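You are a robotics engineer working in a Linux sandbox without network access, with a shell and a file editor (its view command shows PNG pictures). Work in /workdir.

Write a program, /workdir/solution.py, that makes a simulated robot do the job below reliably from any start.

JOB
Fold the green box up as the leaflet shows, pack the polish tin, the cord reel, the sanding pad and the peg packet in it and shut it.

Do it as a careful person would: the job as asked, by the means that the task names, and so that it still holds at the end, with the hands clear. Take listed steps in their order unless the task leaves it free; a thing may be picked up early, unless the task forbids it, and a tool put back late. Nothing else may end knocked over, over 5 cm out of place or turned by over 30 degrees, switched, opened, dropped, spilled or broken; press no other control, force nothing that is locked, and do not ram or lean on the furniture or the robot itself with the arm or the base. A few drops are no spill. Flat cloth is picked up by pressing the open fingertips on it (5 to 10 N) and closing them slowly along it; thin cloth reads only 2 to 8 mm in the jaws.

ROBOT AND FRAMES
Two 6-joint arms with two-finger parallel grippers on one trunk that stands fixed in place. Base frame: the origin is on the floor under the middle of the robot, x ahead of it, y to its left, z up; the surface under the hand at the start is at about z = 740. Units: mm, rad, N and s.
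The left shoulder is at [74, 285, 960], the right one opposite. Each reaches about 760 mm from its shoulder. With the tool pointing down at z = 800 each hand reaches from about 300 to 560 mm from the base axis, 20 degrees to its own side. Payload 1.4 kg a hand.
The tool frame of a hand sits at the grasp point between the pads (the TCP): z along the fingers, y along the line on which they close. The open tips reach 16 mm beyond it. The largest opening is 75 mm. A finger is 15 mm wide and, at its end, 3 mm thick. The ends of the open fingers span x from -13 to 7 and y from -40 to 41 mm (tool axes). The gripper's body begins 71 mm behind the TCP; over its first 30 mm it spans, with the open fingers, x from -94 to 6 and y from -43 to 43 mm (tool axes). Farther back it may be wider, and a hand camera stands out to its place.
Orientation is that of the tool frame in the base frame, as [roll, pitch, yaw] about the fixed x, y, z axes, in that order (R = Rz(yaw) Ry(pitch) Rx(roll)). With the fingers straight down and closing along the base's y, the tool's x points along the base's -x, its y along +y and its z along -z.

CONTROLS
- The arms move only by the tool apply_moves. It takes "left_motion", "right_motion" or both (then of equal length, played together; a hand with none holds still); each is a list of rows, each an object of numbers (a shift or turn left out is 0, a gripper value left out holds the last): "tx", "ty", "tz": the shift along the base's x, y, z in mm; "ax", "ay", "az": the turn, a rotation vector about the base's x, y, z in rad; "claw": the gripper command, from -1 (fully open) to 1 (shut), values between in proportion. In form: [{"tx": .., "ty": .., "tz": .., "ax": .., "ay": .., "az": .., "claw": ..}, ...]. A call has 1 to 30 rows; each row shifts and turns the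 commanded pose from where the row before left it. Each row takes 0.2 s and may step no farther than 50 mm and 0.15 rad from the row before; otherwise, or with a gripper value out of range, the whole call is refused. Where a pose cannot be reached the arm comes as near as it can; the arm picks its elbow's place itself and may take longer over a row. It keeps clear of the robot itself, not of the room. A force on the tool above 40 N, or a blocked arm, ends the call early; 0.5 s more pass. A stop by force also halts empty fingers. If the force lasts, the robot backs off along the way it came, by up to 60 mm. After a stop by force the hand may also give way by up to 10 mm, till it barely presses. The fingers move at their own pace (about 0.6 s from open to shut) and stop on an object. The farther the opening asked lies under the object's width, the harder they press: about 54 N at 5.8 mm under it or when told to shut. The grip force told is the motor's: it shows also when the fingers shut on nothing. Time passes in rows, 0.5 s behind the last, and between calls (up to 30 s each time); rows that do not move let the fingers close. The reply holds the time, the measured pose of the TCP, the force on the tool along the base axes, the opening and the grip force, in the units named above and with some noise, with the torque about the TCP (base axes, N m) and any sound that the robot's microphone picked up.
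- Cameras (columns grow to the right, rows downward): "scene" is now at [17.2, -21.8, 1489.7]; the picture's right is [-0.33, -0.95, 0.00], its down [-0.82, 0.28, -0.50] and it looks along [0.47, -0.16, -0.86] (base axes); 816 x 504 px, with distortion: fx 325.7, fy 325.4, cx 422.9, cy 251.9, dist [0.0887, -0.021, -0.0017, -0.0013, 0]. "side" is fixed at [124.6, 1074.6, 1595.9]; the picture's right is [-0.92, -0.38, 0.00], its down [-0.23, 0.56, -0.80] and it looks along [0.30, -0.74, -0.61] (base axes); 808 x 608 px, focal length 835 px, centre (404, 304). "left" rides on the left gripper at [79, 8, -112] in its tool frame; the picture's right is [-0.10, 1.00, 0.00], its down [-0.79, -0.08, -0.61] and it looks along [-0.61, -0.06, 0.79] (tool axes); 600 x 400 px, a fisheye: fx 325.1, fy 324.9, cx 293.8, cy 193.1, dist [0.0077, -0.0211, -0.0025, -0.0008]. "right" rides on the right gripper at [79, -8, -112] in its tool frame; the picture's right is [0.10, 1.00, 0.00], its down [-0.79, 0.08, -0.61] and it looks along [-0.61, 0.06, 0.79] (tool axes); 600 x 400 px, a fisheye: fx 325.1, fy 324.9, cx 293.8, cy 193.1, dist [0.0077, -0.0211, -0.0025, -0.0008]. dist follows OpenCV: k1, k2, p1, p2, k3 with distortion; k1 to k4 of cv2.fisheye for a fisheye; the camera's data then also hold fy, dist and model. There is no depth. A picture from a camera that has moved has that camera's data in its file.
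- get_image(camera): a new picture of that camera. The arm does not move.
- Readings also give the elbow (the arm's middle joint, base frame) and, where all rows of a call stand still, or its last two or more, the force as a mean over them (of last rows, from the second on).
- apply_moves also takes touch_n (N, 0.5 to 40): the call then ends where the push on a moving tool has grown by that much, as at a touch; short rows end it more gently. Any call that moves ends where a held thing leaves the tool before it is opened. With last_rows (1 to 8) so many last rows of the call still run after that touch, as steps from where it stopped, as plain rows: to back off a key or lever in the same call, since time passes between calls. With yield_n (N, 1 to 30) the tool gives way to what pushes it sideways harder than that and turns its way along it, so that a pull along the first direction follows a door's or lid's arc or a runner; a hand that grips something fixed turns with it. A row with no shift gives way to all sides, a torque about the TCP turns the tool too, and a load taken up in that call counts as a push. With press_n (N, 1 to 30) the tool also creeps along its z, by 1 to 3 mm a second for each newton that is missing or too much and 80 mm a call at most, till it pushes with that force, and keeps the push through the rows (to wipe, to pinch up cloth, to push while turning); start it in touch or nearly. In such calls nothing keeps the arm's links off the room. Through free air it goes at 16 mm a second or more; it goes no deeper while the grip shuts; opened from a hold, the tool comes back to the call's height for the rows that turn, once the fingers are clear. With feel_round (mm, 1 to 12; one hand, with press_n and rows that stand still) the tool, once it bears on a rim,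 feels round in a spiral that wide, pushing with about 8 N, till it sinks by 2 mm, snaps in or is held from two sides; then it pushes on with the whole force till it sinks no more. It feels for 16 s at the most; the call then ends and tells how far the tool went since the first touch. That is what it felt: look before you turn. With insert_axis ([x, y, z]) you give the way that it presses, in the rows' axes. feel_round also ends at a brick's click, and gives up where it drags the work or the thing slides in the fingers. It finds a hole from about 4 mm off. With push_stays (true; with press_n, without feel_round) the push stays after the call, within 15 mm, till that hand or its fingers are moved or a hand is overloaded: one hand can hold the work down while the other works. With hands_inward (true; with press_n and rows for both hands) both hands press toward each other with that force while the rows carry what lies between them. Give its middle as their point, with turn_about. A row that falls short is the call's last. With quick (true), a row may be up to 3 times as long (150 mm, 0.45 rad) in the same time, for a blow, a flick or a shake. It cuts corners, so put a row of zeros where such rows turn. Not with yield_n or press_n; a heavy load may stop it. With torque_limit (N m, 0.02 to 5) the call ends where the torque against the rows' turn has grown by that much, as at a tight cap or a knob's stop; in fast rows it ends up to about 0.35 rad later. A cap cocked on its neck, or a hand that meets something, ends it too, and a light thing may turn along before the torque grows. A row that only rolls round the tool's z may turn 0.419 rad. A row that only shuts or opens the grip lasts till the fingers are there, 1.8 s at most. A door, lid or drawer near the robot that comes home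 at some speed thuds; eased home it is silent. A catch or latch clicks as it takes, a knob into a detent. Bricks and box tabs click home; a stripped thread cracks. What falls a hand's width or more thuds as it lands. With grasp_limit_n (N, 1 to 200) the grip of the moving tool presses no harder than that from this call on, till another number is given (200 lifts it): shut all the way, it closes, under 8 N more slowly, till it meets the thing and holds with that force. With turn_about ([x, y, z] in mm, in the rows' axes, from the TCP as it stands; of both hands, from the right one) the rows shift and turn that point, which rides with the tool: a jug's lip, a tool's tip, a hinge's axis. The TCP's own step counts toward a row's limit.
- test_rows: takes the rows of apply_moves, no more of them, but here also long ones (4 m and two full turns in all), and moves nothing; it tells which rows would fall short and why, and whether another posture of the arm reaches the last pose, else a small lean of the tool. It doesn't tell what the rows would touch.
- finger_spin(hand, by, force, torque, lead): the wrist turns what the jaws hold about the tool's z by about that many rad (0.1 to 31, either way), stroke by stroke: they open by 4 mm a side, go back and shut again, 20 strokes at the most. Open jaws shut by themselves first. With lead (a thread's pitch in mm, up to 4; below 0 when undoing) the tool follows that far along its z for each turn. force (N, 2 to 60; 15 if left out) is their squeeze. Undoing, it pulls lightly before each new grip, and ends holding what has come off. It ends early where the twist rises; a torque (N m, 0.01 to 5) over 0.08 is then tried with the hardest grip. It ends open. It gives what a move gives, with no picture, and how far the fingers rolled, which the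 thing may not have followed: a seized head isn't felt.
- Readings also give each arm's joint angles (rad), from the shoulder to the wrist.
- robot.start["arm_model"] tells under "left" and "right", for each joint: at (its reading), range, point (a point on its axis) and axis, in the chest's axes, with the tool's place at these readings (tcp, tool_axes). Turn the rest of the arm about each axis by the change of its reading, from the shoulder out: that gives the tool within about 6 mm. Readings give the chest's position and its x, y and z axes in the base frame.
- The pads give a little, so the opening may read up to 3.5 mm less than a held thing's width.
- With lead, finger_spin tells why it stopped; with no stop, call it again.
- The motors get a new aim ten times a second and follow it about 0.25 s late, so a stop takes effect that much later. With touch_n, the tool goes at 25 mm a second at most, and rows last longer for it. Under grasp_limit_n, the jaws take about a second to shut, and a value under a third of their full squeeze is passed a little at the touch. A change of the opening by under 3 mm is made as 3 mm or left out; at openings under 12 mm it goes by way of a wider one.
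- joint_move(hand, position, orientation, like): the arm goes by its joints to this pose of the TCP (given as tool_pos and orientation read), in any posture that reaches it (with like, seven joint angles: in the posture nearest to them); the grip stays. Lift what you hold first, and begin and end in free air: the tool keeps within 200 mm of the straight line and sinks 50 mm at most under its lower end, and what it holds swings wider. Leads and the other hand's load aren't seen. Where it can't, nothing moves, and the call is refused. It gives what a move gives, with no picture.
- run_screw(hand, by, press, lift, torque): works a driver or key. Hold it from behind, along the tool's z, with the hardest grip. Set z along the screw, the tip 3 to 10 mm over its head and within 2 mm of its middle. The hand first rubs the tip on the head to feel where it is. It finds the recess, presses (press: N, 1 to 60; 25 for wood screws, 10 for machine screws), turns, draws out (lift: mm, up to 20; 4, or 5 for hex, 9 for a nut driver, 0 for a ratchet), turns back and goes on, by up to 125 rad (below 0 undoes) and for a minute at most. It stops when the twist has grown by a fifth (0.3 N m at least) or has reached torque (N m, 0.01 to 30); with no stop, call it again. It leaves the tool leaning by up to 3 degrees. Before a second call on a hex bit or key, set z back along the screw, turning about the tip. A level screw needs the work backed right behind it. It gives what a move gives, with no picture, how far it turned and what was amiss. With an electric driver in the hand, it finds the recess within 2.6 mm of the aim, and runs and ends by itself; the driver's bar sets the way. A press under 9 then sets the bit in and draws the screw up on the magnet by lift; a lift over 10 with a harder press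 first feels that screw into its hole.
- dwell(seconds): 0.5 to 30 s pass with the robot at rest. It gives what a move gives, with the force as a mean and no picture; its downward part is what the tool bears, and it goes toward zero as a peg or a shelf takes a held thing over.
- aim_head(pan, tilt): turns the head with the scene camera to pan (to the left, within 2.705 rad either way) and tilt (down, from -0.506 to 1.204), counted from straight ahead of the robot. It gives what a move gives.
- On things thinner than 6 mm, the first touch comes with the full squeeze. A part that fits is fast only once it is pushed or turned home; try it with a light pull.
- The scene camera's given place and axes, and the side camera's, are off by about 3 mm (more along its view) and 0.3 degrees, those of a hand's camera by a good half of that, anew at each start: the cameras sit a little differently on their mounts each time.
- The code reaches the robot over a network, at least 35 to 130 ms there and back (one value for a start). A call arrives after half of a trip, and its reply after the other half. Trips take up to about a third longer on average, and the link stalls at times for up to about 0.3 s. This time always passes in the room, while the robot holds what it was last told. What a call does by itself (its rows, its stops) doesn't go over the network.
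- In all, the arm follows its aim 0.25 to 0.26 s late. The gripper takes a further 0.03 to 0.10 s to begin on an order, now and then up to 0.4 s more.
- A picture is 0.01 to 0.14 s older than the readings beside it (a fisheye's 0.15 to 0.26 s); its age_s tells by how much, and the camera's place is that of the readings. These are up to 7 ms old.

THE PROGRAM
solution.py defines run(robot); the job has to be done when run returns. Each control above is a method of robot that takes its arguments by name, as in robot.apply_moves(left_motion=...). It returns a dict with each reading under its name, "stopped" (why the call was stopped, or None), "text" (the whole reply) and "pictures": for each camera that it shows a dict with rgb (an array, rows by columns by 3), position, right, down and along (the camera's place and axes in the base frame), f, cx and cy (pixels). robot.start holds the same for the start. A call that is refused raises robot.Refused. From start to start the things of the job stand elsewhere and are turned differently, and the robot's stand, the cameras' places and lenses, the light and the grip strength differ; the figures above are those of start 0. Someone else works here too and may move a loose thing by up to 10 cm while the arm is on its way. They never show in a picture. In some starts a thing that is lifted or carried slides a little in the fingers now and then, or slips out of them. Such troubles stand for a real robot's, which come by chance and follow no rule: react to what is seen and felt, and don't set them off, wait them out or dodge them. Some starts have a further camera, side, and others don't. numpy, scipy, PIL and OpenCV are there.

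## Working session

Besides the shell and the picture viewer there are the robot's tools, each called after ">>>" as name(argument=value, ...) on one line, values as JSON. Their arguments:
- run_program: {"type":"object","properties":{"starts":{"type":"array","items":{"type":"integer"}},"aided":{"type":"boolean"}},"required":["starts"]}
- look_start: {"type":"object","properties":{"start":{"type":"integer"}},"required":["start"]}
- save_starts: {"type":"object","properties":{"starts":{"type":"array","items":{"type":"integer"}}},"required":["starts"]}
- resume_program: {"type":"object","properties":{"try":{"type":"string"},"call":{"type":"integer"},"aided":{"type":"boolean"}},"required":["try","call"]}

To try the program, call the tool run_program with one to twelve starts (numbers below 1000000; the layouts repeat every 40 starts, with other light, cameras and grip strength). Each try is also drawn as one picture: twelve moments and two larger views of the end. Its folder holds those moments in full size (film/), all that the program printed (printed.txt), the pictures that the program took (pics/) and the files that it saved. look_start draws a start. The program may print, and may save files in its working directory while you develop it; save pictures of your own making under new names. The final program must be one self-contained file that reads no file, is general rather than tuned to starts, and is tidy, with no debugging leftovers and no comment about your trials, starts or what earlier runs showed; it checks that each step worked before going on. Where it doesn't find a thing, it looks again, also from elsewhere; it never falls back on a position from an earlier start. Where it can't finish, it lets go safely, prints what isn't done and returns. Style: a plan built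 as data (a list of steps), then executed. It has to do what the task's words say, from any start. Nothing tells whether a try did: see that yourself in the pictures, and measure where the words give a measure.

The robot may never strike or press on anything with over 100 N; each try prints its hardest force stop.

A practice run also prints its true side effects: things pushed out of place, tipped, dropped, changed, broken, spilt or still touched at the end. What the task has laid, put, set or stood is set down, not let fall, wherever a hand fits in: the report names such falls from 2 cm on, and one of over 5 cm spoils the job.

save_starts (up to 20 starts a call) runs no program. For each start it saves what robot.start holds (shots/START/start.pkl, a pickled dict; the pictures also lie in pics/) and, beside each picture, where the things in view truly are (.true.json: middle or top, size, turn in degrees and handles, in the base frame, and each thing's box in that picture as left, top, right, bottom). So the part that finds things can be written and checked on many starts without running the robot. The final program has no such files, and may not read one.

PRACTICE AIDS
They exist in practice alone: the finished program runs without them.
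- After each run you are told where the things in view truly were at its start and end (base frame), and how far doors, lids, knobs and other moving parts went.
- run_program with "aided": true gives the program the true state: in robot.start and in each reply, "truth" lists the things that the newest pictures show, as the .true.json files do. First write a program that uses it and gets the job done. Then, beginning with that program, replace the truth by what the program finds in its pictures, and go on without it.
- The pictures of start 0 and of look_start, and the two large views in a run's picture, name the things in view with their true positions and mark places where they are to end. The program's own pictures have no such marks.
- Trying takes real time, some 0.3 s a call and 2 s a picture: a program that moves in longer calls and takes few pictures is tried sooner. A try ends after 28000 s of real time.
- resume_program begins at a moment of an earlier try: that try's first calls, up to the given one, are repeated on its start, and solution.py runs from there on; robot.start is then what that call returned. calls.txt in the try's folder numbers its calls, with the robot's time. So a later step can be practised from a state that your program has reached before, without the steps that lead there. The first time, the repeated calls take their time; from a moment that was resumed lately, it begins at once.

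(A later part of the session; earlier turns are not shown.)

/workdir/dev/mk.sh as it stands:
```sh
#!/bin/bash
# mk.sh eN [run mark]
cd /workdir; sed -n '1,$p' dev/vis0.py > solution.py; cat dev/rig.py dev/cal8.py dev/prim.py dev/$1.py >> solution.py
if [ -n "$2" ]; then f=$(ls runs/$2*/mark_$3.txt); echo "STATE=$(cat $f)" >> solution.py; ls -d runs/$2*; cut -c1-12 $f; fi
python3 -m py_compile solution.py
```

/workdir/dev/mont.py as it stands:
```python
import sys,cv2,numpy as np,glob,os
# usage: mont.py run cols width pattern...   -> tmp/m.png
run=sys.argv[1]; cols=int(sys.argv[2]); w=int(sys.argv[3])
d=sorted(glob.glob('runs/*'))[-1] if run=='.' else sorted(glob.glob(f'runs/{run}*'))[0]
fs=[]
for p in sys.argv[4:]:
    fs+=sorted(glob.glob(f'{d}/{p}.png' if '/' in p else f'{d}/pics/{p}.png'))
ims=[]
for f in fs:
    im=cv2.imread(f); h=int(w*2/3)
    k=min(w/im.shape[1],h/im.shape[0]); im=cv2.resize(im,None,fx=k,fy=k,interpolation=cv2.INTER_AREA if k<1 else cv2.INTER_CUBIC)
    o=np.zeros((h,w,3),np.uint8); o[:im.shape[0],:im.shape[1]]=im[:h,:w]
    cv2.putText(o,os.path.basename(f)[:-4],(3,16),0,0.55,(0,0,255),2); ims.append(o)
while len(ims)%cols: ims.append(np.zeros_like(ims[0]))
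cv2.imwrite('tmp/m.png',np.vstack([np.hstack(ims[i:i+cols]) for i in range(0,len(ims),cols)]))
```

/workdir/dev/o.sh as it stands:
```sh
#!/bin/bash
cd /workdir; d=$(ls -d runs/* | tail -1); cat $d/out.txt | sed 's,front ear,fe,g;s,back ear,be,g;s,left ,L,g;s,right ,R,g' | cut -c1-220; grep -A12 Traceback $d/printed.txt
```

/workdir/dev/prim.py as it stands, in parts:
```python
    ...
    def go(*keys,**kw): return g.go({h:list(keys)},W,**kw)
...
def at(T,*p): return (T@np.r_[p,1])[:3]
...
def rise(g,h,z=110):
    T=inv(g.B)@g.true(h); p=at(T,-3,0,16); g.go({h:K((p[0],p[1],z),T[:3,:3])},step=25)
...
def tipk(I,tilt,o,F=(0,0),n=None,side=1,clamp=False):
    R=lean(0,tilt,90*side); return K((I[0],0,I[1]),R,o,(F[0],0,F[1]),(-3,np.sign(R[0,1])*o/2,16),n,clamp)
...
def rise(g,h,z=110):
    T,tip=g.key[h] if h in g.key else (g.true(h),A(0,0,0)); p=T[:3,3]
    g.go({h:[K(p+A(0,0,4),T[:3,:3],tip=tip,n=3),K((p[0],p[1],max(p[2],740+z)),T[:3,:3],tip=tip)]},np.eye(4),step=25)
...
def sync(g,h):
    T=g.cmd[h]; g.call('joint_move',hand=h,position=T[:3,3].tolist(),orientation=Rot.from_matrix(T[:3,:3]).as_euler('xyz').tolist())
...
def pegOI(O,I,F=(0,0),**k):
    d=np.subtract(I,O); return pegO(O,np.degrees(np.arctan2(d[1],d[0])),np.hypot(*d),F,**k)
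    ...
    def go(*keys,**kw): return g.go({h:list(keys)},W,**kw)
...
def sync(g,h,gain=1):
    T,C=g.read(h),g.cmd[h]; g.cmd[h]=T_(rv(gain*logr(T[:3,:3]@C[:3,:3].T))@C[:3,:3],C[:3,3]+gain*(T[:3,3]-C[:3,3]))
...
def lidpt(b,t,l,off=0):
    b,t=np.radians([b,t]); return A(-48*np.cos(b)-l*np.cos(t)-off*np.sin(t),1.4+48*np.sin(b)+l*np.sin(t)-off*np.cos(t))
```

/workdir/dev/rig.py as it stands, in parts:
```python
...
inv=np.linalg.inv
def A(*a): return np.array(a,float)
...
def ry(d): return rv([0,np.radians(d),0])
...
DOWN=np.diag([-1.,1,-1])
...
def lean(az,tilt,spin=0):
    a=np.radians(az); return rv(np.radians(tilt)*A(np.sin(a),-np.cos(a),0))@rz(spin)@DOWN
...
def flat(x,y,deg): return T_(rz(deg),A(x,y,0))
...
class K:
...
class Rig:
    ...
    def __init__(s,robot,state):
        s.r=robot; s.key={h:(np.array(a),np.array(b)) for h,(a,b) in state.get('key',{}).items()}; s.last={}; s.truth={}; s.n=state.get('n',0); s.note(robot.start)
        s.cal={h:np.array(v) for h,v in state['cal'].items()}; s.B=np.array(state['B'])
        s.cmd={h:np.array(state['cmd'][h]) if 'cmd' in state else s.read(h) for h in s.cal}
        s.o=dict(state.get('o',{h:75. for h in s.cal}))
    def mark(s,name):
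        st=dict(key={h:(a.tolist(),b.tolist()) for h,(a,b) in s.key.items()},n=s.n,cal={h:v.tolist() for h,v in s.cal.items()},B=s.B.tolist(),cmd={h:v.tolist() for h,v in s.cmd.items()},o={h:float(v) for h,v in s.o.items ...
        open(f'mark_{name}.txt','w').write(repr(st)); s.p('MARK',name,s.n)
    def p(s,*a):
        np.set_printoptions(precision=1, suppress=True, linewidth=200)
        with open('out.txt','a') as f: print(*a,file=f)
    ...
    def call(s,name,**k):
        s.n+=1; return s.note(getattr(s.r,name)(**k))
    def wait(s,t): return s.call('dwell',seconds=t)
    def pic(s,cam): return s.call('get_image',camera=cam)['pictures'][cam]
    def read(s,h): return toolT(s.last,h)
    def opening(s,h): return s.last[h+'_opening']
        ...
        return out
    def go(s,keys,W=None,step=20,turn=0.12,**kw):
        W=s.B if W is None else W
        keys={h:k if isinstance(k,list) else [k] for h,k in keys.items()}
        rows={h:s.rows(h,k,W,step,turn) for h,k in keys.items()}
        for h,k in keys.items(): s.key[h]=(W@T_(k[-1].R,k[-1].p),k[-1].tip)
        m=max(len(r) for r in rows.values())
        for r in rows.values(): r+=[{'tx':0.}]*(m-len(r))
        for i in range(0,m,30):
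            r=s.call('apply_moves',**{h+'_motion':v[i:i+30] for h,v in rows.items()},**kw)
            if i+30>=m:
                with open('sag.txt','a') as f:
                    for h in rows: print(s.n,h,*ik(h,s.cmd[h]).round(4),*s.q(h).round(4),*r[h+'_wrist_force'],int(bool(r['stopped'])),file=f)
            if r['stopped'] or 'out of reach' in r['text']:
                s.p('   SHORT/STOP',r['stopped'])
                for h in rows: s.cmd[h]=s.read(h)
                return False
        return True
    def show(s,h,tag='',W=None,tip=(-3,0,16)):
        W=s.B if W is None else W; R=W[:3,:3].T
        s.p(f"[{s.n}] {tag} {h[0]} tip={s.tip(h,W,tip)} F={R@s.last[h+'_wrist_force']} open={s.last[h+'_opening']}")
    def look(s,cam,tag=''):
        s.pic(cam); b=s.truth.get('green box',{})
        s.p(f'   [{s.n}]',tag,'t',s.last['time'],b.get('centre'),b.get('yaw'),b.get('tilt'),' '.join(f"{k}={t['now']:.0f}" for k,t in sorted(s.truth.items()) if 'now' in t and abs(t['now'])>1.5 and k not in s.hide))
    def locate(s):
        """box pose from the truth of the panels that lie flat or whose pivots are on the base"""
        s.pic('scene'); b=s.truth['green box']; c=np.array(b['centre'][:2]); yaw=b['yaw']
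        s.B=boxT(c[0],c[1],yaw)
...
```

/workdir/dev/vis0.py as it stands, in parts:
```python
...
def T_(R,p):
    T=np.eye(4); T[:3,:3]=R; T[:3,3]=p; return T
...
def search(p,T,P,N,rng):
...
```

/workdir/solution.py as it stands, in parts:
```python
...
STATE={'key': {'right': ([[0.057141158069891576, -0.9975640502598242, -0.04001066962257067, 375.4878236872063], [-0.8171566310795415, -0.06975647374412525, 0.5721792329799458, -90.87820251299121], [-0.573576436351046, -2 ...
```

View /workdir/tmp/m.png

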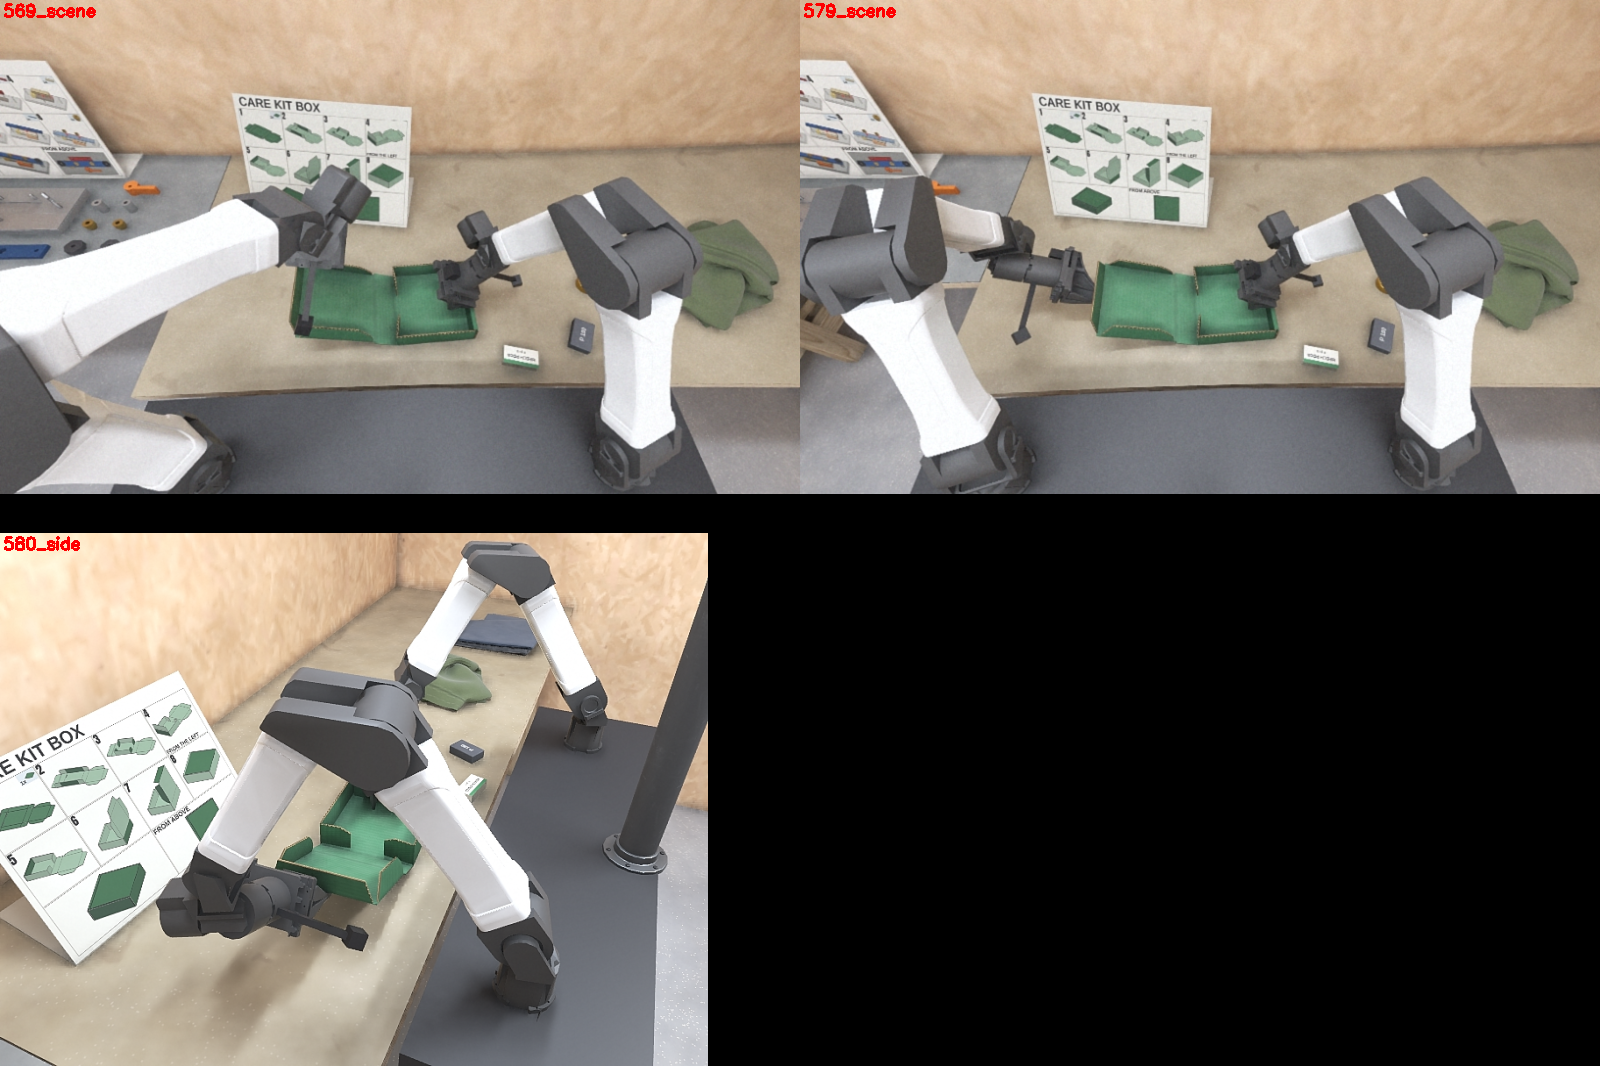

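```bash
cd /workdir; python3 - <<'E'
s=open('dev/rig.py').read()
a=s.index("    def go(s,keys"); b=s.index("    def show(")
s=s[:a]+'''    def go(s,keys,W=None,step=20,turn=0.12,tries=2,**kw):
        W=s.B if W is None else W
        keys={h:k if isinstance(k,list) else [k] for h,k in keys.items()}
        rows={}; idx={}
        for h,ks in keys.items():
            rows[h]=[]; idx[h]=[]
            for j,k in enumerate(ks):
                r=s.rows(h,[k],W,step,turn); rows[h]+=r; idx[h]+=[j]*len(r)
        for h,k in keys.items(): s.key[h]=(W@T_(k[-1].R,k[-1].p),k[-1].tip); s.held[h]=(k[-1],W)
        m=max(len(r) for r in rows.values())
        for r in rows.values(): r+=[{'tx':0.}]*(m-len(r))
        for i in range(0,m,30):
            r=s.call('apply_moves',**{h+'_motion':v[i:i+30] for h,v in rows.items()},**kw)
            if r['stopped'] or 'out of reach' in r['text']:
                s.p('   SHORT/STOP',r['stopped'])
                for h in s.cmd: s.cmd[h]=s.read(h)
                if r['stopped'] and tries:
                    import re; n=re.search(r'row (\\d+)',r['stopped']); n=i+int(n.group(1))-1 if n else i
                    for h in s.cmd:
                        if h not in keys and h in s.held and s.held[h][0].F.any(): s.go({h:s.held[h][0]},s.held[h][1],tries=0)
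                    s.go({h:ks[idx[h][min(n,len(idx[h])-1)]:] for h,ks in keys.items()},W,step,turn,tries-1,**kw)
                return False
        return True
'''+s[b:]
s=s.replace("s.r=robot; ","s.r=robot; s.held={}; ")
open('dev/rig.py','w').write(s)
E
cat >> dev/prim.py <<'E'
def carry(g,h,name,to,spin=0,spin2=0,z=0,pitch=20,o=75):
    g.pic('scene'); c=A(*g.truth[name]['centre']); I=np.eye(4); T=(0,0,13)
    R=lean(spin,pitch,spin); R2=lean(spin2,pitch,spin2); up=A(0,0,85); c[2]=748; to=A(to[0],to[1],c[2]+z)
    g.go({h:K(c+up,R,o,tip=T)},I,step=40); sync(g,h); g.go({h:[K(c,R,tip=T),K(c,R,tip=T,n=5,clamp=True)]},I,grasp_limit_n=15); g.o[h]=w=g.opening(h); g.p(name,w)
    g.go({h:[K(c+up,R,tip=T),K(to+up,R2,tip=T)]},I); sync(g,h)
    g.go({h:[K(to+A(0,0,8),R2,tip=T),K(to,R2,tip=T,n=3),K(to,R2,min(75,w+10),tip=T,n=3),K(to+up,R2,tip=T)]},I)
def pinchwall(g,h,su,v,tilt=40,r=15,o=20,N=12):
    sv=1 if h=='left' else -1; R=lean(-90*sv,tilt,-90*sv)
    def S(o,D=0,up=0,**k): return K((su*86.5,v,1.4+r+up),R,o,(0,0,-D),(5,0,16),**k)
    g.go({h:S(o,up=70)},step=40); sync(g,h); g.go({h:S(o)})
    g.go({h:[S(3,n=5,clamp=True)]},grasp_limit_n=200); g.o[h]=3
    g.go({h:S(3,N,n=3,clamp=True)}); g.show(h,'pinch',tip=(5,0,16))
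E
cat > dev/e38.py <<'E'
def run(robot):
    g=Rig(robot,STATE); L='left'; Rr='right'; g.hide=('left front ear','right front ear','left side','right side','front wall','wall top','inner wall')
    rise(g,Rr); g.go({L:K((-40,330,150),DOWN)},step=40); g.go({Rr:K((-100,-330,150),DOWN,75)},step=40); g.locate()
    for nm,u,v,sp in (('polish tin',38,-30,0),('sanding pad',32,36,-25),('peg packet',-32,-36,78),('cord reel',-40,30,0)):
        carry(g,Rr,nm,at(g.B,u,v,0),sp,4,3); g.go({Rr:K((-100,-250,150),DOWN)},step=40); g.locate()
    for nm in ('polish tin','sanding pad','peg packet','cord reel'): g.p(nm,at(inv(g.B),*g.truth[nm]['centre']),g.truth[nm]['yaw'])
    g.mark('p'); pinchwall(g,Rr,-1,-45); g.locate()
    W=g.B@flat(0,86.5,-90)
    def C(t,tilt,o=3,r=8,dx=0,**k):
        P=lidpt(t,t,163); s=np.radians(90+tilt); return K((P[0]-r*np.cos(s)+dx,15,P[1]+r*np.sin(s)),lean(180,tilt,90)@ry(-38),o,tip=(3,0,16),**k)
    g.go({L:C(0,0,44,90,-8)},W,step=40); sync(g,L); g.go({L:[C(0,0,44,8,-6),C(0,0,14,8,-2,n=3),C(0,0,n=5,clamp=True)]},W,grasp_limit_n=200); g.o[L]=3; g.look(L)
    g.go({L:[C(t,tl,clamp=True) for t,tl in ((10,0),(20,0),(30,0),(40,5),(50,14),(60,23),(70,32),(78,38))]},W,step=15); g.wait(2); g.look('scene','up'); g.show(L,'',W)
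    g.go({L:[C(t,tl,clamp=True) for t,tl in ((65,30),(55,22),(45,15))]+[C(45,15,40,n=4),C(45,15,40,60)]},W,step=15); g.look('scene','rest'); g.mark('a')
    def Q(b,t,l,tilt,o,off=3,F=0,**k): 
        tt=np.radians(t); return tipk(lidpt(b,t,l,off),tilt,o,F=F*A(np.sin(tt),np.cos(tt)),**k)
    g.go({L:[tipk((-230,250),20,0),tipk((-270,120),58,0),tipk((-250,55),58,0)]},W,step=30); sync(g,L); g.go({L:tipk((-170,55),58,0)},W); g.look('scene','behind')
    for b,t in ((45,50),(62,75),(75,95)):
        g.go({L:[Q(b-7,t-10,145,58,0,F=.5),Q(b,t,145,58,0,F=.5)]},W,step=15); g.look('scene',f'{b} {t}')
    g.go({L:[Q(80,95,90,55,0,F=1),Q(88,95,42,55,0,F=1.5),Q(88,95,42,55,50,F=1.5,n=5)]},W,step=15); g.look('scene','low'); g.mark('b')
    for t in (110,125,140,150):
        O=A(-1.4,34); I=lidpt(90,t,42,1.5); tt=np.radians(t)
        k=Q(90,t,42,55,50,F=2.5,n=3) if t<130 else pegOI(O,I,2.5*A(np.sin(tt),np.cos(tt)),side=1,n=3)
        g.go({L:k},W,step=8); g.look('scene',str(t)); g.show(L,'',W,k.tip)
    g.pic(L); g.pic(Rr); g.pic('side'); g.mark('c')
E
dev/mk.sh e38 055 e
```

```text
runs/055_start8
{'key': {'ri
```

>>> resume_program(try="runs/055_start8", call=501, aided=true)

```text
start 8: the program ran to its end; ended at 1006 s after 68 calls; force stops 0; side effects: kit box lid is still touched; kit box left side is still touched; kit box left dust is still touched; cord reel was let fall 4 cm into its place; picture: runs/057_start8/film.png
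truly, at the start (base frame, mm): green box middle [384.0, -27.0, 741.0], turned 3.0 degrees; polish tin middle [382.0, -286.0, 750.0], turned 178.0 degrees; green box inside top [384.0, -25.0, 743.0], turned 3.0 degrees; cord reel middle [547.0, -278.0, 751.0], turned 79.0 degrees; sanding pad middle [291.0, -368.0, 750.0], turned -25.0 degrees; peg packet middle [245.0, -227.0, 750.0], turned 78.0 degrees; green box left side middle [274.0, -32.0, 741.0], turned to 0.0 degrees (shut 90.0, open 0.0); green box left back ear middle [269.0, 78.0, 741.0], turned to 0.0 degrees (shut 90.0, open 0.0); green box left front ear middle [280.0, -145.0, 741.0], turned to -0.0 degrees (shut 90.0, open 0.0); green box back wall middle [379.0, 84.0, 741.0], turned to -0.0 degrees (shut 90.0, open 0.0); green box front wall middle [390.0, -138.0, 741.0], turned to -0.0 degrees (shut 90.0, open 0.0); green box wall top middle [391.0, -165.0, 741.0], turned to -0.0 degrees (shut 90.0, open 0.0); green box left lid wing middle [273.0, 187.0, 741.0], turned to 0.0 degrees (shut 90.0, open 0.0); green box inner wall middle [393.0, -192.0, 741.0], turned to 0.0 degrees (shut 90.0, open 0.0); green box right side middle [495.0, -21.0, 741.0], turned to 0.0 degrees (shut 90.0, open 0.0); green box lid middle [374.0, 189.0, 741.0], turned to 0.0 degrees (shut 90.0, open 0.0)
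truly, at the end (base frame, mm): green box middle [378.0, -50.0, 741.0], turned 2.0 degrees; cord reel middle [544.0, -297.0, 751.0], turned 71.0 degrees; sanding pad middle [291.0, -368.0, 750.0], turned -25.0 degrees; peg packet middle [352.0, -86.0, 753.0], turned 2.0 degrees; green box back wall middle [374.0, 36.0, 766.0], turned to 91.0 degrees (shut 90.0, open 0.0); green box left side middle [291.0, -54.0, 766.0], turned to 89.4 degrees (shut 90.0, open 0.0); green box lid middle [376.0, -9.0, 858.0], turned to 31.7 degrees (shut 90.0, open 0.0); green box left back ear middle [314.0, 25.0, 766.0], turned to 102.3 degrees (shut 90.0, open 0.0); green box right back ear middle [434.0, 29.0, 765.0], turned to 102.1 degrees (shut 90.0, open 0.0); green box inner wall middle [381.0, -130.0, 766.0], turned to 87.5 degrees (shut 90.0, open 0.0); green box front wall middle [381.0, -137.0, 766.0], turned to 89.4 degrees (shut 90.0, open 0.0); green box wall top middle [381.0, -134.0, 789.0], turned to 91.6 degrees (shut 90.0, open 0.0); green box left lid wing middle [298.0, -29.0, 851.0], turned to 99.8 degrees (shut 90.0, open 0.0); green box right lid wing middle [455.0, -23.0, 851.0], turned to 101.4 degrees (shut 90.0, open 0.0); green box right side middle [464.0, -47.0, 766.0], turned to 91.0 degrees (shut 90.0, open 0.0); green box lid flap middle [378.0, -72.0, 925.0], turned to 63.1 degrees (shut 90.0, open 0.0)
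truly, parts that move: green box left side turns from 90 (shut) to 0 (open) degrees: 0 at the start, 0 to 90.4 on the way, 89.4 at the end; green box left back ear turns from 90 (shut) to 0 (open) degrees: 0 at the start, 0 to 165.4 on the way, 102.3 at the end; green box left front ear turns from 90 (shut) to 0 (open) degrees: -0 at the start, -0 to 89.6 on the way, 89.6 at the end; green box back wall turns from 90 (shut) to 0 (open) degrees: -0 at the start, -0.1 to 91 on the way, 91 at the end; green box front wall turns from 90 (shut) to 0 (open) degrees: -0 at the start, -0 to 89.4 on the way, 89.4 at the end; green box wall top turns from 90 (shut) to 0 (open) degrees: -0 at the start, -0 to 91.9 on the way, 91.6 at the end; green box left lid wing turns from 90 (shut) to 0 (open) degrees: 0 at the start, 0 to 99.8 on the way, 99.8 at the end; green box inner wall turns from 90 (shut) to 0 (open) degrees: 0 at the start, 0 to 87.5 on the way, 87.5 at the end
```

```bash
cd /workdir; dev/o.sh
```

```text
polish tin 50.7
  [515] TEXT Rhand out of reach, approached as far as the arm can: row 4 (row 4: the arm would meet the robot's body; short by 3.0 mm and 0.0 rad)
   SHORT/STOP None
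sanding pad 73.2
peg packet 35.4
cord reel 47.1
  [530] TEXT stopped in row 6 (Rhand): the held thing Lthe tool; the commanded pose is now the measured one
   SHORT/STOP stopped in row 6 (Rhand): the held thing Lthe tool; the commanded pose is now the measured one
polish tin [ 37.9 -30.7  13. ] -176.0
sanding pad [-102.3 -315.6   10. ] -25.0
peg packet [-26.5 -35.2  13. ] 4.0
cord reel [ 155.1 -262.5   11. ] 71.0
MARK p 534
[538] pinch r tip=[-85.3 -43.8  16.3] F=[ 0.3 -0.9 16.3] open=2.1
   [542]  t 974.6 [375.0, -46.0, 742.0] 4.0 0 Lbe=98 Llid wing=99 lid flap=90 Rbe=90 Rlid wing=102
   [545] up t 982.5 [375.0, -46.0, 741.0] 4.0 0 back wall=68 Lbe=98 Llid wing=99 lid=11 lid flap=49 Rbe=90 Rlid wing=102
[545]  l tip=[-38.   20.3 220.5] F=[-3. -1.  1.] open=2.1
   [547] rest t 986.8 [375.0, -45.0, 742.0] 4.0 0 back wall=25 Lbe=98 Llid wing=99 lid flap=63 Rbe=90 Rlid wing=102
MARK a 547
   [550] behind t 992.3 [375.0, -45.0, 741.0] 4.0 0 back wall=25 Lbe=98 Llid wing=99 lid flap=63 Rbe=90 Rlid wing=102
   [552] 45 50 t 994.3 [375.0, -45.0, 742.0] 4.0 0 back wall=47 Lbe=98 Llid wing=99 lid=3 lid flap=63 Rbe=90 Rlid wing=102
   [554] 62 75 t 996.2 [375.0, -45.0, 742.0] 4.0 0 back wall=66 Lbe=98 Llid wing=99 lid=7 lid flap=63 Rbe=90 Rlid wing=102
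   [556] 75 95 t 997.8 [375.0, -45.0, 742.0] 4.0 0 back wall=84 Lbe=98 Llid wing=99 lid=8 lid flap=63 Rbe=90 Rlid wing=102
   [558] low t 1001.0 [375.0, -46.0, 742.0] 4.0 0 back wall=90 Lbe=98 Llid wing=99 lid=7 lid flap=63 Rbe=90 Rlid wing=101
MARK b 558
   [560] 110 t 1002.3 [375.0, -46.0, 741.0] 4.0 0 back wall=91 Lbe=98 Llid wing=99 lid=16 lid flap=63 Rbe=96 Rlid wing=101
[560]  l tip=[10.5  0.1 88.1] F=[-3.9 -1.8  2.2] open=49.8
   [562] 125 t 1003.5 [375.0, -46.0, 741.0] 4.0 0 back wall=91 Lbe=98 Llid wing=99 lid=31 lid flap=63 Rbe=97 Rlid wing=101
[562]  l tip=[20.6 -0.8 82.7] F=[-3.6 -0.7  1.3] open=49.8
   [564] 140 t 1004.8 [377.0, -48.0, 741.0] 3.0 0 back wall=91 Lbe=99 Llid wing=99 lid=32 lid flap=63 Rbe=99 Rlid wing=101
[564]  l tip=[-7.6  0.1 38. ] F=[-7.  -1.   5.7] open=54.0
   [566] 150 t 1006.0 [378.0, -50.0, 741.0] 2.0 0 back wall=91 Lbe=102 Llid wing=100 lid=32 lid flap=63 Rbe=102 Rlid wing=101
[566]  l tip=[-9.7  1.  42. ] F=[-13.2  -2.8   8.6] open=54.0
MARK c 569
```

```bash
cd /workdir; ls runs/057_start8/pics | grep png | tail -12; python3 dev/mont.py 057 2 750 '*_side' '6[2-9]?_left' '6[2-9]?_right' '62[5-9]_scene'
```

```text
610_scene.png
612_scene.png
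614_scene.png
616_scene.png
618_scene.png
620_scene.png
622_scene.png
624_scene.png
626_scene.png
627_left.png
628_right.png
629_side.png
```

View /workdir/tmp/m.png

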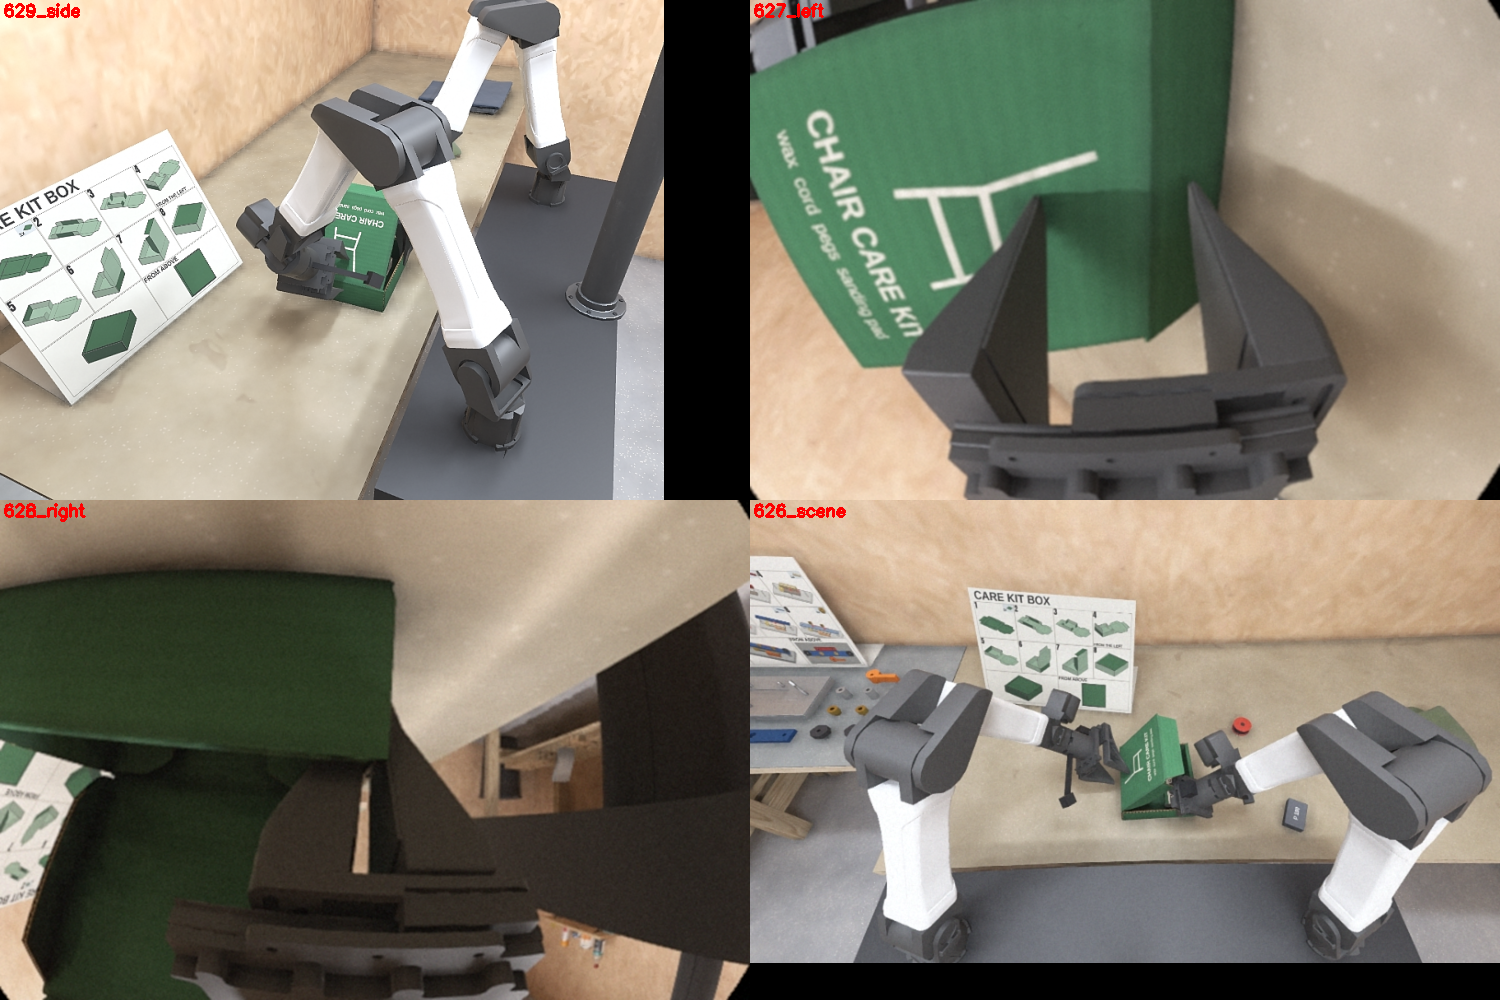

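```bash
cd /workdir; cat >> dev/prim.py <<'E'
def fk2(P,tilt,o,which=1,F=(0,0),az=180,y=0,**k):
    R=lean(az,tilt,90); return K((P[0],y,P[1]),R,o,(F[0],0,F[1]),(-3,which*np.sign(R[2,1])*o/2,16),**k)
E
cat > dev/e39.py <<'E'
def run(robot):
    g=Rig(robot,STATE); L='left'; Rr='right'; g.hide=('left front ear','right front ear','left side','right side','front wall','wall top','inner wall')
    for nm,u,v,sp in (('sanding pad',32,36,-25),('cord reel',-40,30,0)):
        g.go({Rr:K((0,-250,150),DOWN)},step=40)
        carry(g,Rr,nm,at(g.B,u,v,0),sp,4,3); g.go({Rr:K((-50,-250,150),DOWN)},step=40); g.locate()
    for nm in ('polish tin','sanding pad','peg packet','cord reel'): g.p(nm,at(inv(g.B),*g.truth[nm]['centre']),g.truth[nm]['yaw'])
    g.mark('p')
    W=g.B@flat(0,86.5,-90)
    g.go({Rr:fk2((200,80),50,0)},W,step=40); sync(g,Rr); g.go({Rr:[fk2((190,25),50,0),fk2((176,25),50,0,n=3)]},W)
    def C(t,tilt,o=3,r=8,dx=0,**k):
        P=lidpt(t,t,163); s=np.radians(90+tilt); return K((P[0]-r*np.cos(s)+dx,15,P[1]+r*np.sin(s)),lean(180,tilt,90)@ry(-38),o,tip=(3,0,16),**k)
    g.go({L:C(0,0,44,90,-8)},W,step=40); sync(g,L); g.go({L:[C(0,0,44,8,-6),C(0,0,14,8,-2,n=3),C(0,0,n=5,clamp=True)]},W,grasp_limit_n=200); g.o[L]=3; g.look(L)
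    g.go({L:[C(t,tl,clamp=True) for t,tl in ((10,0),(20,0),(30,0),(40,5),(50,14),(60,23),(70,32),(78,38))]},W,step=15); g.wait(2); g.look('scene','up'); g.show(L,'',W)
    g.go({L:[C(t,tl,clamp=True) for t,tl in ((65,30),(55,22),(45,15))]+[C(45,15,40,n=4),C(45,15,40,60)]},W,step=15); g.look('scene','rest'); g.mark('a')
    def Q(b,t,l,tilt,o,off=3,F=0,**k): 
        tt=np.radians(t); return tipk(lidpt(b,t,l,off),tilt,o,F=F*A(np.sin(tt),np.cos(tt)),**k)
    g.go({L:[tipk((-230,250),20,0),tipk((-270,120),58,0),tipk((-250,55),58,0)]},W,step=30); sync(g,L); g.go({L:tipk((-170,55),58,0)},W); g.look('scene','behind')
    for b,t in ((45,50),(68,75),(85,95)):
        g.go({L:[Q(b-7,t-10,145,58,0,F=.5),Q(b,t,145,58,0,F=.5)]},W,step=15); g.look('scene',f'{b} {t}')
    g.go({L:[Q(88,95,90,55,0,F=1),Q(90,95,55,55,0,F=1.5),Q(90,95,55,55,60,F=1.5,n=5)]},W,step=15); g.look('scene','low'); g.mark('b')
    for t in (110,125,140,150,158):
        O=A(-4,32); I=lidpt(90,t,55,1.5); tt=np.radians(t)
        k=Q(90,t,55,55,60,F=2.5,n=3) if t<130 else pegOI(O,I,2.5*A(np.sin(tt),np.cos(tt)),side=1,n=3)
        g.go({L:k},W,step=8); g.look('scene',str(t)); g.show(L,'',W,k.tip)
    g.mark('c')
    g.go({Rr:[fk2((190,25),50,0),fk2((225,70),58,0),fk2((215,135),58,50),fk2((140,135),58,50)]},W); sync(g,Rr)
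    for U,o in (((140,115),50),((142,100),50),((144,92),40),((145,90),30),((145,82),29),((146,77),28)):
        g.go({Rr:fk2(U,58,o,F=(-2*(o<45),-1),n=3)},W,step=8); g.look('scene',f'{U} {o}'); g.show(Rr,'',W,fk2(U,58,o,-1).tip); g.pic(Rr)
    g.mark('d')
    g.go({Rr:[fk2((160,100),58,30),fk2((150,100),20,0)]},W); g.look('scene','off')
    for z,F in ((65,1),(56,3),(52,8)):
        g.go({Rr:fk2((148,z),20,0,F=(0,-F),n=3)},W,step=8); g.look('scene',f'{z}'); g.show(Rr,'',W)
    g.wait(3); g.mark('e')
    g.go({Rr:fk2((160,120),20,0)},W); g.go({L:[pegOI(A(-24,52),I+A(-20,20),side=1),pegOI(A(-54,102),I+A(-50,70),side=1)]},W); g.look('scene','free'); g.pic(Rr); g.wait(20); g.look('scene'); g.pic('side')
E
dev/mk.sh e39 057 p
```

```text
runs/057_start8
{'key': {'ri
```

>>> resume_program(try="runs/057_start8", call=534, aided=true)

```text
start 8: the program ran to its end; ended at 1081 s after 85 calls; force stops 0; side effects: kit box lid is still touched; kit box flap is still touched; kit cord was dropped, not set down; picture: runs/058_start8/film.png
truly, at the start (base frame, mm): green box middle [384.0, -27.0, 741.0], turned 3.0 degrees; polish tin middle [382.0, -286.0, 750.0], turned 178.0 degrees; green box inside top [384.0, -25.0, 743.0], turned 3.0 degrees; cord reel middle [547.0, -278.0, 751.0], turned 79.0 degrees; sanding pad middle [291.0, -368.0, 750.0], turned -25.0 degrees; peg packet middle [245.0, -227.0, 750.0], turned 78.0 degrees; green box left side middle [274.0, -32.0, 741.0], turned to 0.0 degrees (shut 90.0, open 0.0); green box left back ear middle [269.0, 78.0, 741.0], turned to 0.0 degrees (shut 90.0, open 0.0); green box left front ear middle [280.0, -145.0, 741.0], turned to -0.0 degrees (shut 90.0, open 0.0); green box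 back wall middle [379.0, 84.0, 741.0], turned to -0.0 degrees (shut 90.0, open 0.0); green box front wall middle [390.0, -138.0, 741.0], turned to -0.0 degrees (shut 90.0, open 0.0); green box wall top middle [391.0, -165.0, 741.0], turned to -0.0 degrees (shut 90.0, open 0.0); green box left lid wing middle [273.0, 187.0, 741.0], turned to 0.0 degrees (shut 90.0, open 0.0); green box inner wall middle [393.0, -192.0, 741.0], turned to 0.0 degrees (shut 90.0, open 0.0); green box right side middle [495.0, -21.0, 741.0], turned to 0.0 degrees (shut 90.0, open 0.0); green box lid middle [374.0, 189.0, 741.0], turned to 0.0 degrees (shut 90.0, open 0.0)
truly, at the end (base frame, mm): green box middle [374.0, -61.0, 741.0], turned 5.0 degrees; polish tin middle [414.0, -89.0, 753.0], turned -174.0 degrees; green box inside top [374.0, -59.0, 743.0], turned 5.0 degrees; cord reel middle [362.0, -6.0, 754.0], turned 90.0 degrees; sanding pad middle [291.0, -368.0, 750.0], turned -25.0 degrees; peg packet middle [350.0, -97.0, 753.0], turned 5.0 degrees; green box lid flap middle [380.0, -124.0, 876.0], turned to -44.4 degrees (shut 90.0, open 0.0); green box wall top middle [382.0, -144.0, 789.0], turned to 91.4 degrees (shut 90.0, open 0.0); green box lid middle [373.0, -44.0, 824.0], turned to 70.6 degrees (shut 90.0, open 0.0); green box inner wall middle [382.0, -140.0, 766.0], turned to 87.8 degrees (shut 90.0, open 0.0); green box front wall middle [382.0, -147.0, 766.0], turned to 89.4 degrees (shut 90.0, open 0.0); green box back wall middle [366.0, 28.0, 766.0], turned to 84.4 degrees (shut 90.0, open 0.0); green box left lid wing middle [295.0, -62.0, 808.0], turned to 98.2 degrees (shut 90.0, open 0.0); green box left back ear middle [307.0, 17.0, 765.0], turned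 to 89.4 degrees (shut 90.0, open 0.0); green box right lid wing middle [452.0, -47.0, 809.0], turned to 100.8 degrees (shut 90.0, open 0.0); green box right back ear middle [425.0, 28.0, 765.0], turned to 89.5 degrees (shut 90.0, open 0.0)
truly, parts that move: green box left side turns from 90 (shut) to 0 (open) degrees: 0 at the start, 0 to 90.3 on the way, 90.3 at the end; green box left back ear turns from 90 (shut) to 0 (open) degrees: 0 at the start, 0 to 97.9 on the way, 89.4 at the end; green box left front ear turns from 90 (shut) to 0 (open) degrees: -0 at the start, -0 to 89.6 on the way, 89.6 at the end; green box back wall turns from 90 (shut) to 0 (open) degrees: -0 at the start, -0.3 to 90.8 on the way, 84.4 at the end; green box front wall turns from 90 (shut) to 0 (open) degrees: -0 at the start, -0 to 89.4 on the way, 89.4 at the end; green box wall top turns from 90 (shut) to 0 (open) degrees: -0 at the start, -0 to 91.9 on the way, 91.4 at the end; green box left lid wing turns from 90 (shut) to 0 (open) degrees: 0 at the start, 0 to 99 on the way, 98.2 at the end; green box inner wall turns from 90 (shut) to 0 (open) degrees: 0 at the start, 0 to 87.8 on the way, 87.8 at the end
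```

```bash
cd /workdir; dev/o.sh
```

```text
  [537] TEXT Rhand out of reach, approached as far as the arm can: row 4 (row 4: the arm would meet the robot's body; short by 13.0 mm and 0.052 rad)
   SHORT/STOP None
  [538] TEXT Rhand out of reach, approached as far as the arm can: row 1 (row 1: the arm would meet the robot's body; short by 12.0 mm and 0.0 rad)
   SHORT/STOP None
sanding pad 69.3
  [546] TEXT Rhand out of reach, approached as far as the arm can: row 12 (row 12: the arm would meet the other arm; short by 13.0 mm and 0.017 rad)
   SHORT/STOP None
  [547] TEXT Rhand out of reach, approached as far as the arm can: row 1 (row 1: the arm would meet the other arm; short by 15.0 mm and 0.0 rad)
   SHORT/STOP None
cord reel 73.5
  [548] TEXT Rhand out of reach, approached as far as the arm can: row 1 (row 1: the arm would meet the other arm; short by 8.0 mm and 0.017 rad)
   SHORT/STOP None
polish tin [ 38.4 -31.5  13. ] -176.0
sanding pad [-106.6 -311.9   10. ] -25.0
peg packet [-27.1 -34.8  14. ] 5.0
cord reel [-39.4 226.3  27. ] 94.0
MARK p 551
   [556]  t 999.4 [374.0, -45.0, 742.0] 5.0 0 Lbe=98 Llid wing=99 lid flap=90 Rbe=90 Rlid wing=102
   [559] up t 1007.4 [373.0, -49.0, 743.0] 6.0 1 Lbe=98 Llid wing=99 lid=12 lid flap=50 Rbe=90 Rlid wing=102
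[559]  l tip=[-41.3  19.5 219.6] F=[-2.2 -1.1 -0.4] open=2.1
   [561] rest t 1012.4 [374.0, -49.0, 741.0] 6.0 0 Lbe=98 Llid wing=99 lid flap=63 Rbe=90 Rlid wing=102
MARK a 561
   [564] behind t 1017.8 [374.0, -48.0, 741.0] 6.0 0 back wall=24 Lbe=98 Llid wing=99 lid flap=63 Rbe=90 Rlid wing=102
   [566] 45 50 t 1019.9 [374.0, -48.0, 741.0] 6.0 0 back wall=47 Lbe=98 Llid wing=99 lid=4 lid flap=63 Rbe=90 Rlid wing=102
   [568] 68 75 t 1021.7 [374.0, -48.0, 742.0] 6.0 1 back wall=67 Lbe=98 Llid wing=99 lid=8 lid flap=63 Rbe=90 Rlid wing=101
   [570] 85 95 t 1023.5 [373.0, -48.0, 741.0] 6.0 0 back wall=86 Lbe=98 Llid wing=99 lid=8 lid flap=63 Rbe=90 Rlid wing=101
   [572] low t 1026.5 [374.0, -48.0, 741.0] 6.0 0 back wall=90 Lbe=98 Llid wing=99 lid=8 lid flap=63 Rbe=90 Rlid wing=101
MARK b 572
   [574] 110 t 1027.8 [374.0, -48.0, 741.0] 6.0 0 back wall=91 Lbe=98 Llid wing=99 lid=18 lid flap=63 Rbe=95 Rlid wing=101
[574]  l tip=[ 17.7  -2.2 101.3] F=[-2.5 -1.5  1.8] open=60.0
   [576] 125 t 1029.0 [374.0, -49.0, 741.0] 6.0 0 back wall=91 Lbe=98 Llid wing=99 lid=31 lid flap=63 Rbe=96 Rlid wing=101
[576]  l tip=[29.7 -1.5 95.7] F=[-2.6 -1.6  3.1] open=60.0
   [578] 140 t 1030.3 [374.0, -49.0, 741.0] 6.0 0 back wall=91 Lbe=98 Llid wing=99 lid=47 lid flap=63 Rbe=97 Rlid wing=101
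[578]  l tip=[-1.2 -1.1 31.6] F=[-2.8 -2.   2.2] open=70.8
   [580] 150 t 1031.5 [374.0, -49.0, 741.0] 6.0 0 back wall=91 Lbe=98 Llid wing=99 lid=59 lid flap=63 Rbe=97 Rlid wing=101
[580]  l tip=[ 0.  -1.8 30.2] F=[-2.  -0.4  1.5] open=67.8
   [582] 158 t 1032.7 [374.0, -49.0, 741.0] 6.0 0 back wall=91 Lbe=98 Llid wing=99 lid=65 lid flap=63 Rbe=97 Rlid wing=101
[582]  l tip=[-1.4 -1.6 31.7] F=[-3.1 -3.1  2.9] open=67.8
MARK c 582
   [585] (140, 115) 50 t 1036.8 [374.0, -49.0, 741.0] 6.0 0 back wall=91 Lbe=98 Llid wing=99 lid=64 lid flap=65 Rbe=97 Rlid wing=101
[585]  r tip=[162.4  -1.4  75.3] F=[-0.4  1.2  0.7] open=50.4
   [588] (142, 100) 50 t 1038.1 [374.0, -49.0, 741.0] 6.0 0 back wall=91 Lbe=98 Llid wing=99 lid=68 lid flap=64 Rbe=97 Rlid wing=101
[588]  r tip=[163.3  -0.5  61.5] F=[ 0.4 -1.2  1.6] open=50.4
   [591] (144, 92) 40 t 1039.4 [374.0, -49.0, 741.0] 6.0 0 back wall=90 Lbe=98 Llid wing=99 lid=68 lid flap=68 Rbe=96 Rlid wing=101
[591]  r tip=[153.8  -2.3  69.6] F=[ 0.7 -0.6  2.4] open=41.4
   [594] (145, 90) 30 t 1040.7 [374.0, -49.0, 741.0] 6.0 0 back wall=88 Lbe=98 Llid wing=99 lid=69 lid flap=69 Rbe=96 Rlid wing=101
[594]  r tip=[149.9  -2.4  74. ] F=[0.6 0.6 1.6] open=41.4
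   [597] (145, 82) 29 t 1042.0 [374.0, -49.0, 741.0] 6.0 0 back wall=86 Lbe=98 Llid wing=99 lid=73 lid flap=68 Rbe=96 Rlid wing=101
[597]  r tip=[148.5  -2.5  72. ] F=[ 0.6 -0.3  4.1] open=41.7
   [600] (146, 77) 28 t 1043.3 [374.0, -49.0, 741.0] 6.0 0 back wall=85 Lbe=92 Llid wing=99 lid=74 lid flap=67 Rbe=92 Rlid wing=101
[600]  r tip=[148.1  -2.4  70.2] F=[ 1.  -1.4  3.4] open=41.7
MARK d 601
   [603] off t 1046.5 [373.0, -49.0, 741.0] 5.0 0 back wall=85 Lbe=89 Llid wing=98 lid=74 lid flap=-10 Rbe=89 Rlid wing=101
  [604] TEXT stopped in row 2 (Rhand): the held thing Lthe tool; the commanded pose is now the measured one
   SHORT/STOP stopped in row 2 (Rhand): the held thing Lthe tool; the commanded pose is now the measured one
   [607] 65 t 1051.2 [373.0, -44.0, 741.0] 5.0 0 back wall=87 Lbe=89 Llid wing=98 lid=87 lid flap=-65 Rbe=89 Rlid wing=101
[607]  r tip=[153.6  -2.2  66.2] F=[ 1.9 -0.6  2.4] open=2.4
   [609] 56 t 1052.4 [374.0, -44.0, 741.0] 5.0 0 back wall=87 Lbe=89 Llid wing=98 lid=91 lid flap=-70 Rbe=90 Rlid wing=101
[609]  r tip=[154.5  -2.   52.7] F=[ 1.9 -0.9  1.6] open=2.7
   [611] 52 t 1053.7 [373.0, -44.0, 741.0] 5.0 0 back wall=87 Lbe=89 Llid wing=98 lid=93 lid flap=-72 Rbe=90 Rlid wing=101
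[611]  r tip=[154.8  -3.2  47.4] F=[1.2 3.8 6.7] open=2.4
MARK e 612
   [615] free t 1060.4 [374.0, -61.0, 741.0] 5.0 0 back wall=84 Lbe=89 Llid wing=98 lid=71 lid flap=-45 Rbe=90 Rlid wing=101
   [618]  t 1081.1 [374.0, -61.0, 741.0] 5.0 0 back wall=84 Lbe=89 Llid wing=98 lid=71 lid flap=-44 Rbe=90 Rlid wing=101
```

```bash
cd /workdir; cat > dev/e40.py <<'E'
def run(robot):
    g=Rig(robot,STATE); L='left'; Rr='right'; g.hide=('left front ear','right front ear','left side','right side','front wall','wall top','inner wall')
    g.locate(); W=g.B@flat(0,86.5,-90); I=lidpt(90,158,55,1.5)
    def P(x,z,F=(0,0),o=30,**k): return fk2((x,z),58,o,-1,F,**k)
    g.go({Rr:[fk2((190,25),50,0),P(225,70),P(215,135),P(187,123)]},W); sync(g,Rr)
    for x,z,F in ((170,102,(0,0)),(164,94,(-2,-1)),(157,84,(-5,-1)),(159,68,(-5,-1)),(160.5,56,(-5,-1))):
        g.go({Rr:P(x,z,F,n=3)},W,step=8); g.look('scene',f'{x} {z}'); g.show(Rr,'',W,P(x,z).tip); g.pic(Rr)
    g.mark('d')
    g.go({Rr:[P(175,64,n=3),P(190,100),fk2((150,100),20,0)]},W); g.look('scene','off'); g.pic(Rr)
    for z,F in ((65,1),(56,3),(52,8)):
        g.go({Rr:fk2((148,z),20,0,F=(0,-F),n=3)},W,step=8); g.look('scene',f'{z}'); g.show(Rr,'',W)
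    g.wait(3); g.mark('e')
    g.go({Rr:fk2((160,120),20,0)},W); g.go({L:[pegOI(A(-24,52),I+A(-20,20),side=1),pegOI(A(-54,102),I+A(-50,70),side=1)]},W); g.look('scene','free'); g.pic(Rr); g.wait(20); g.look('scene'); g.pic('side')
E
dev/mk.sh e40 058 c
```

```text
runs/058_start8
{'key': {'ri
```

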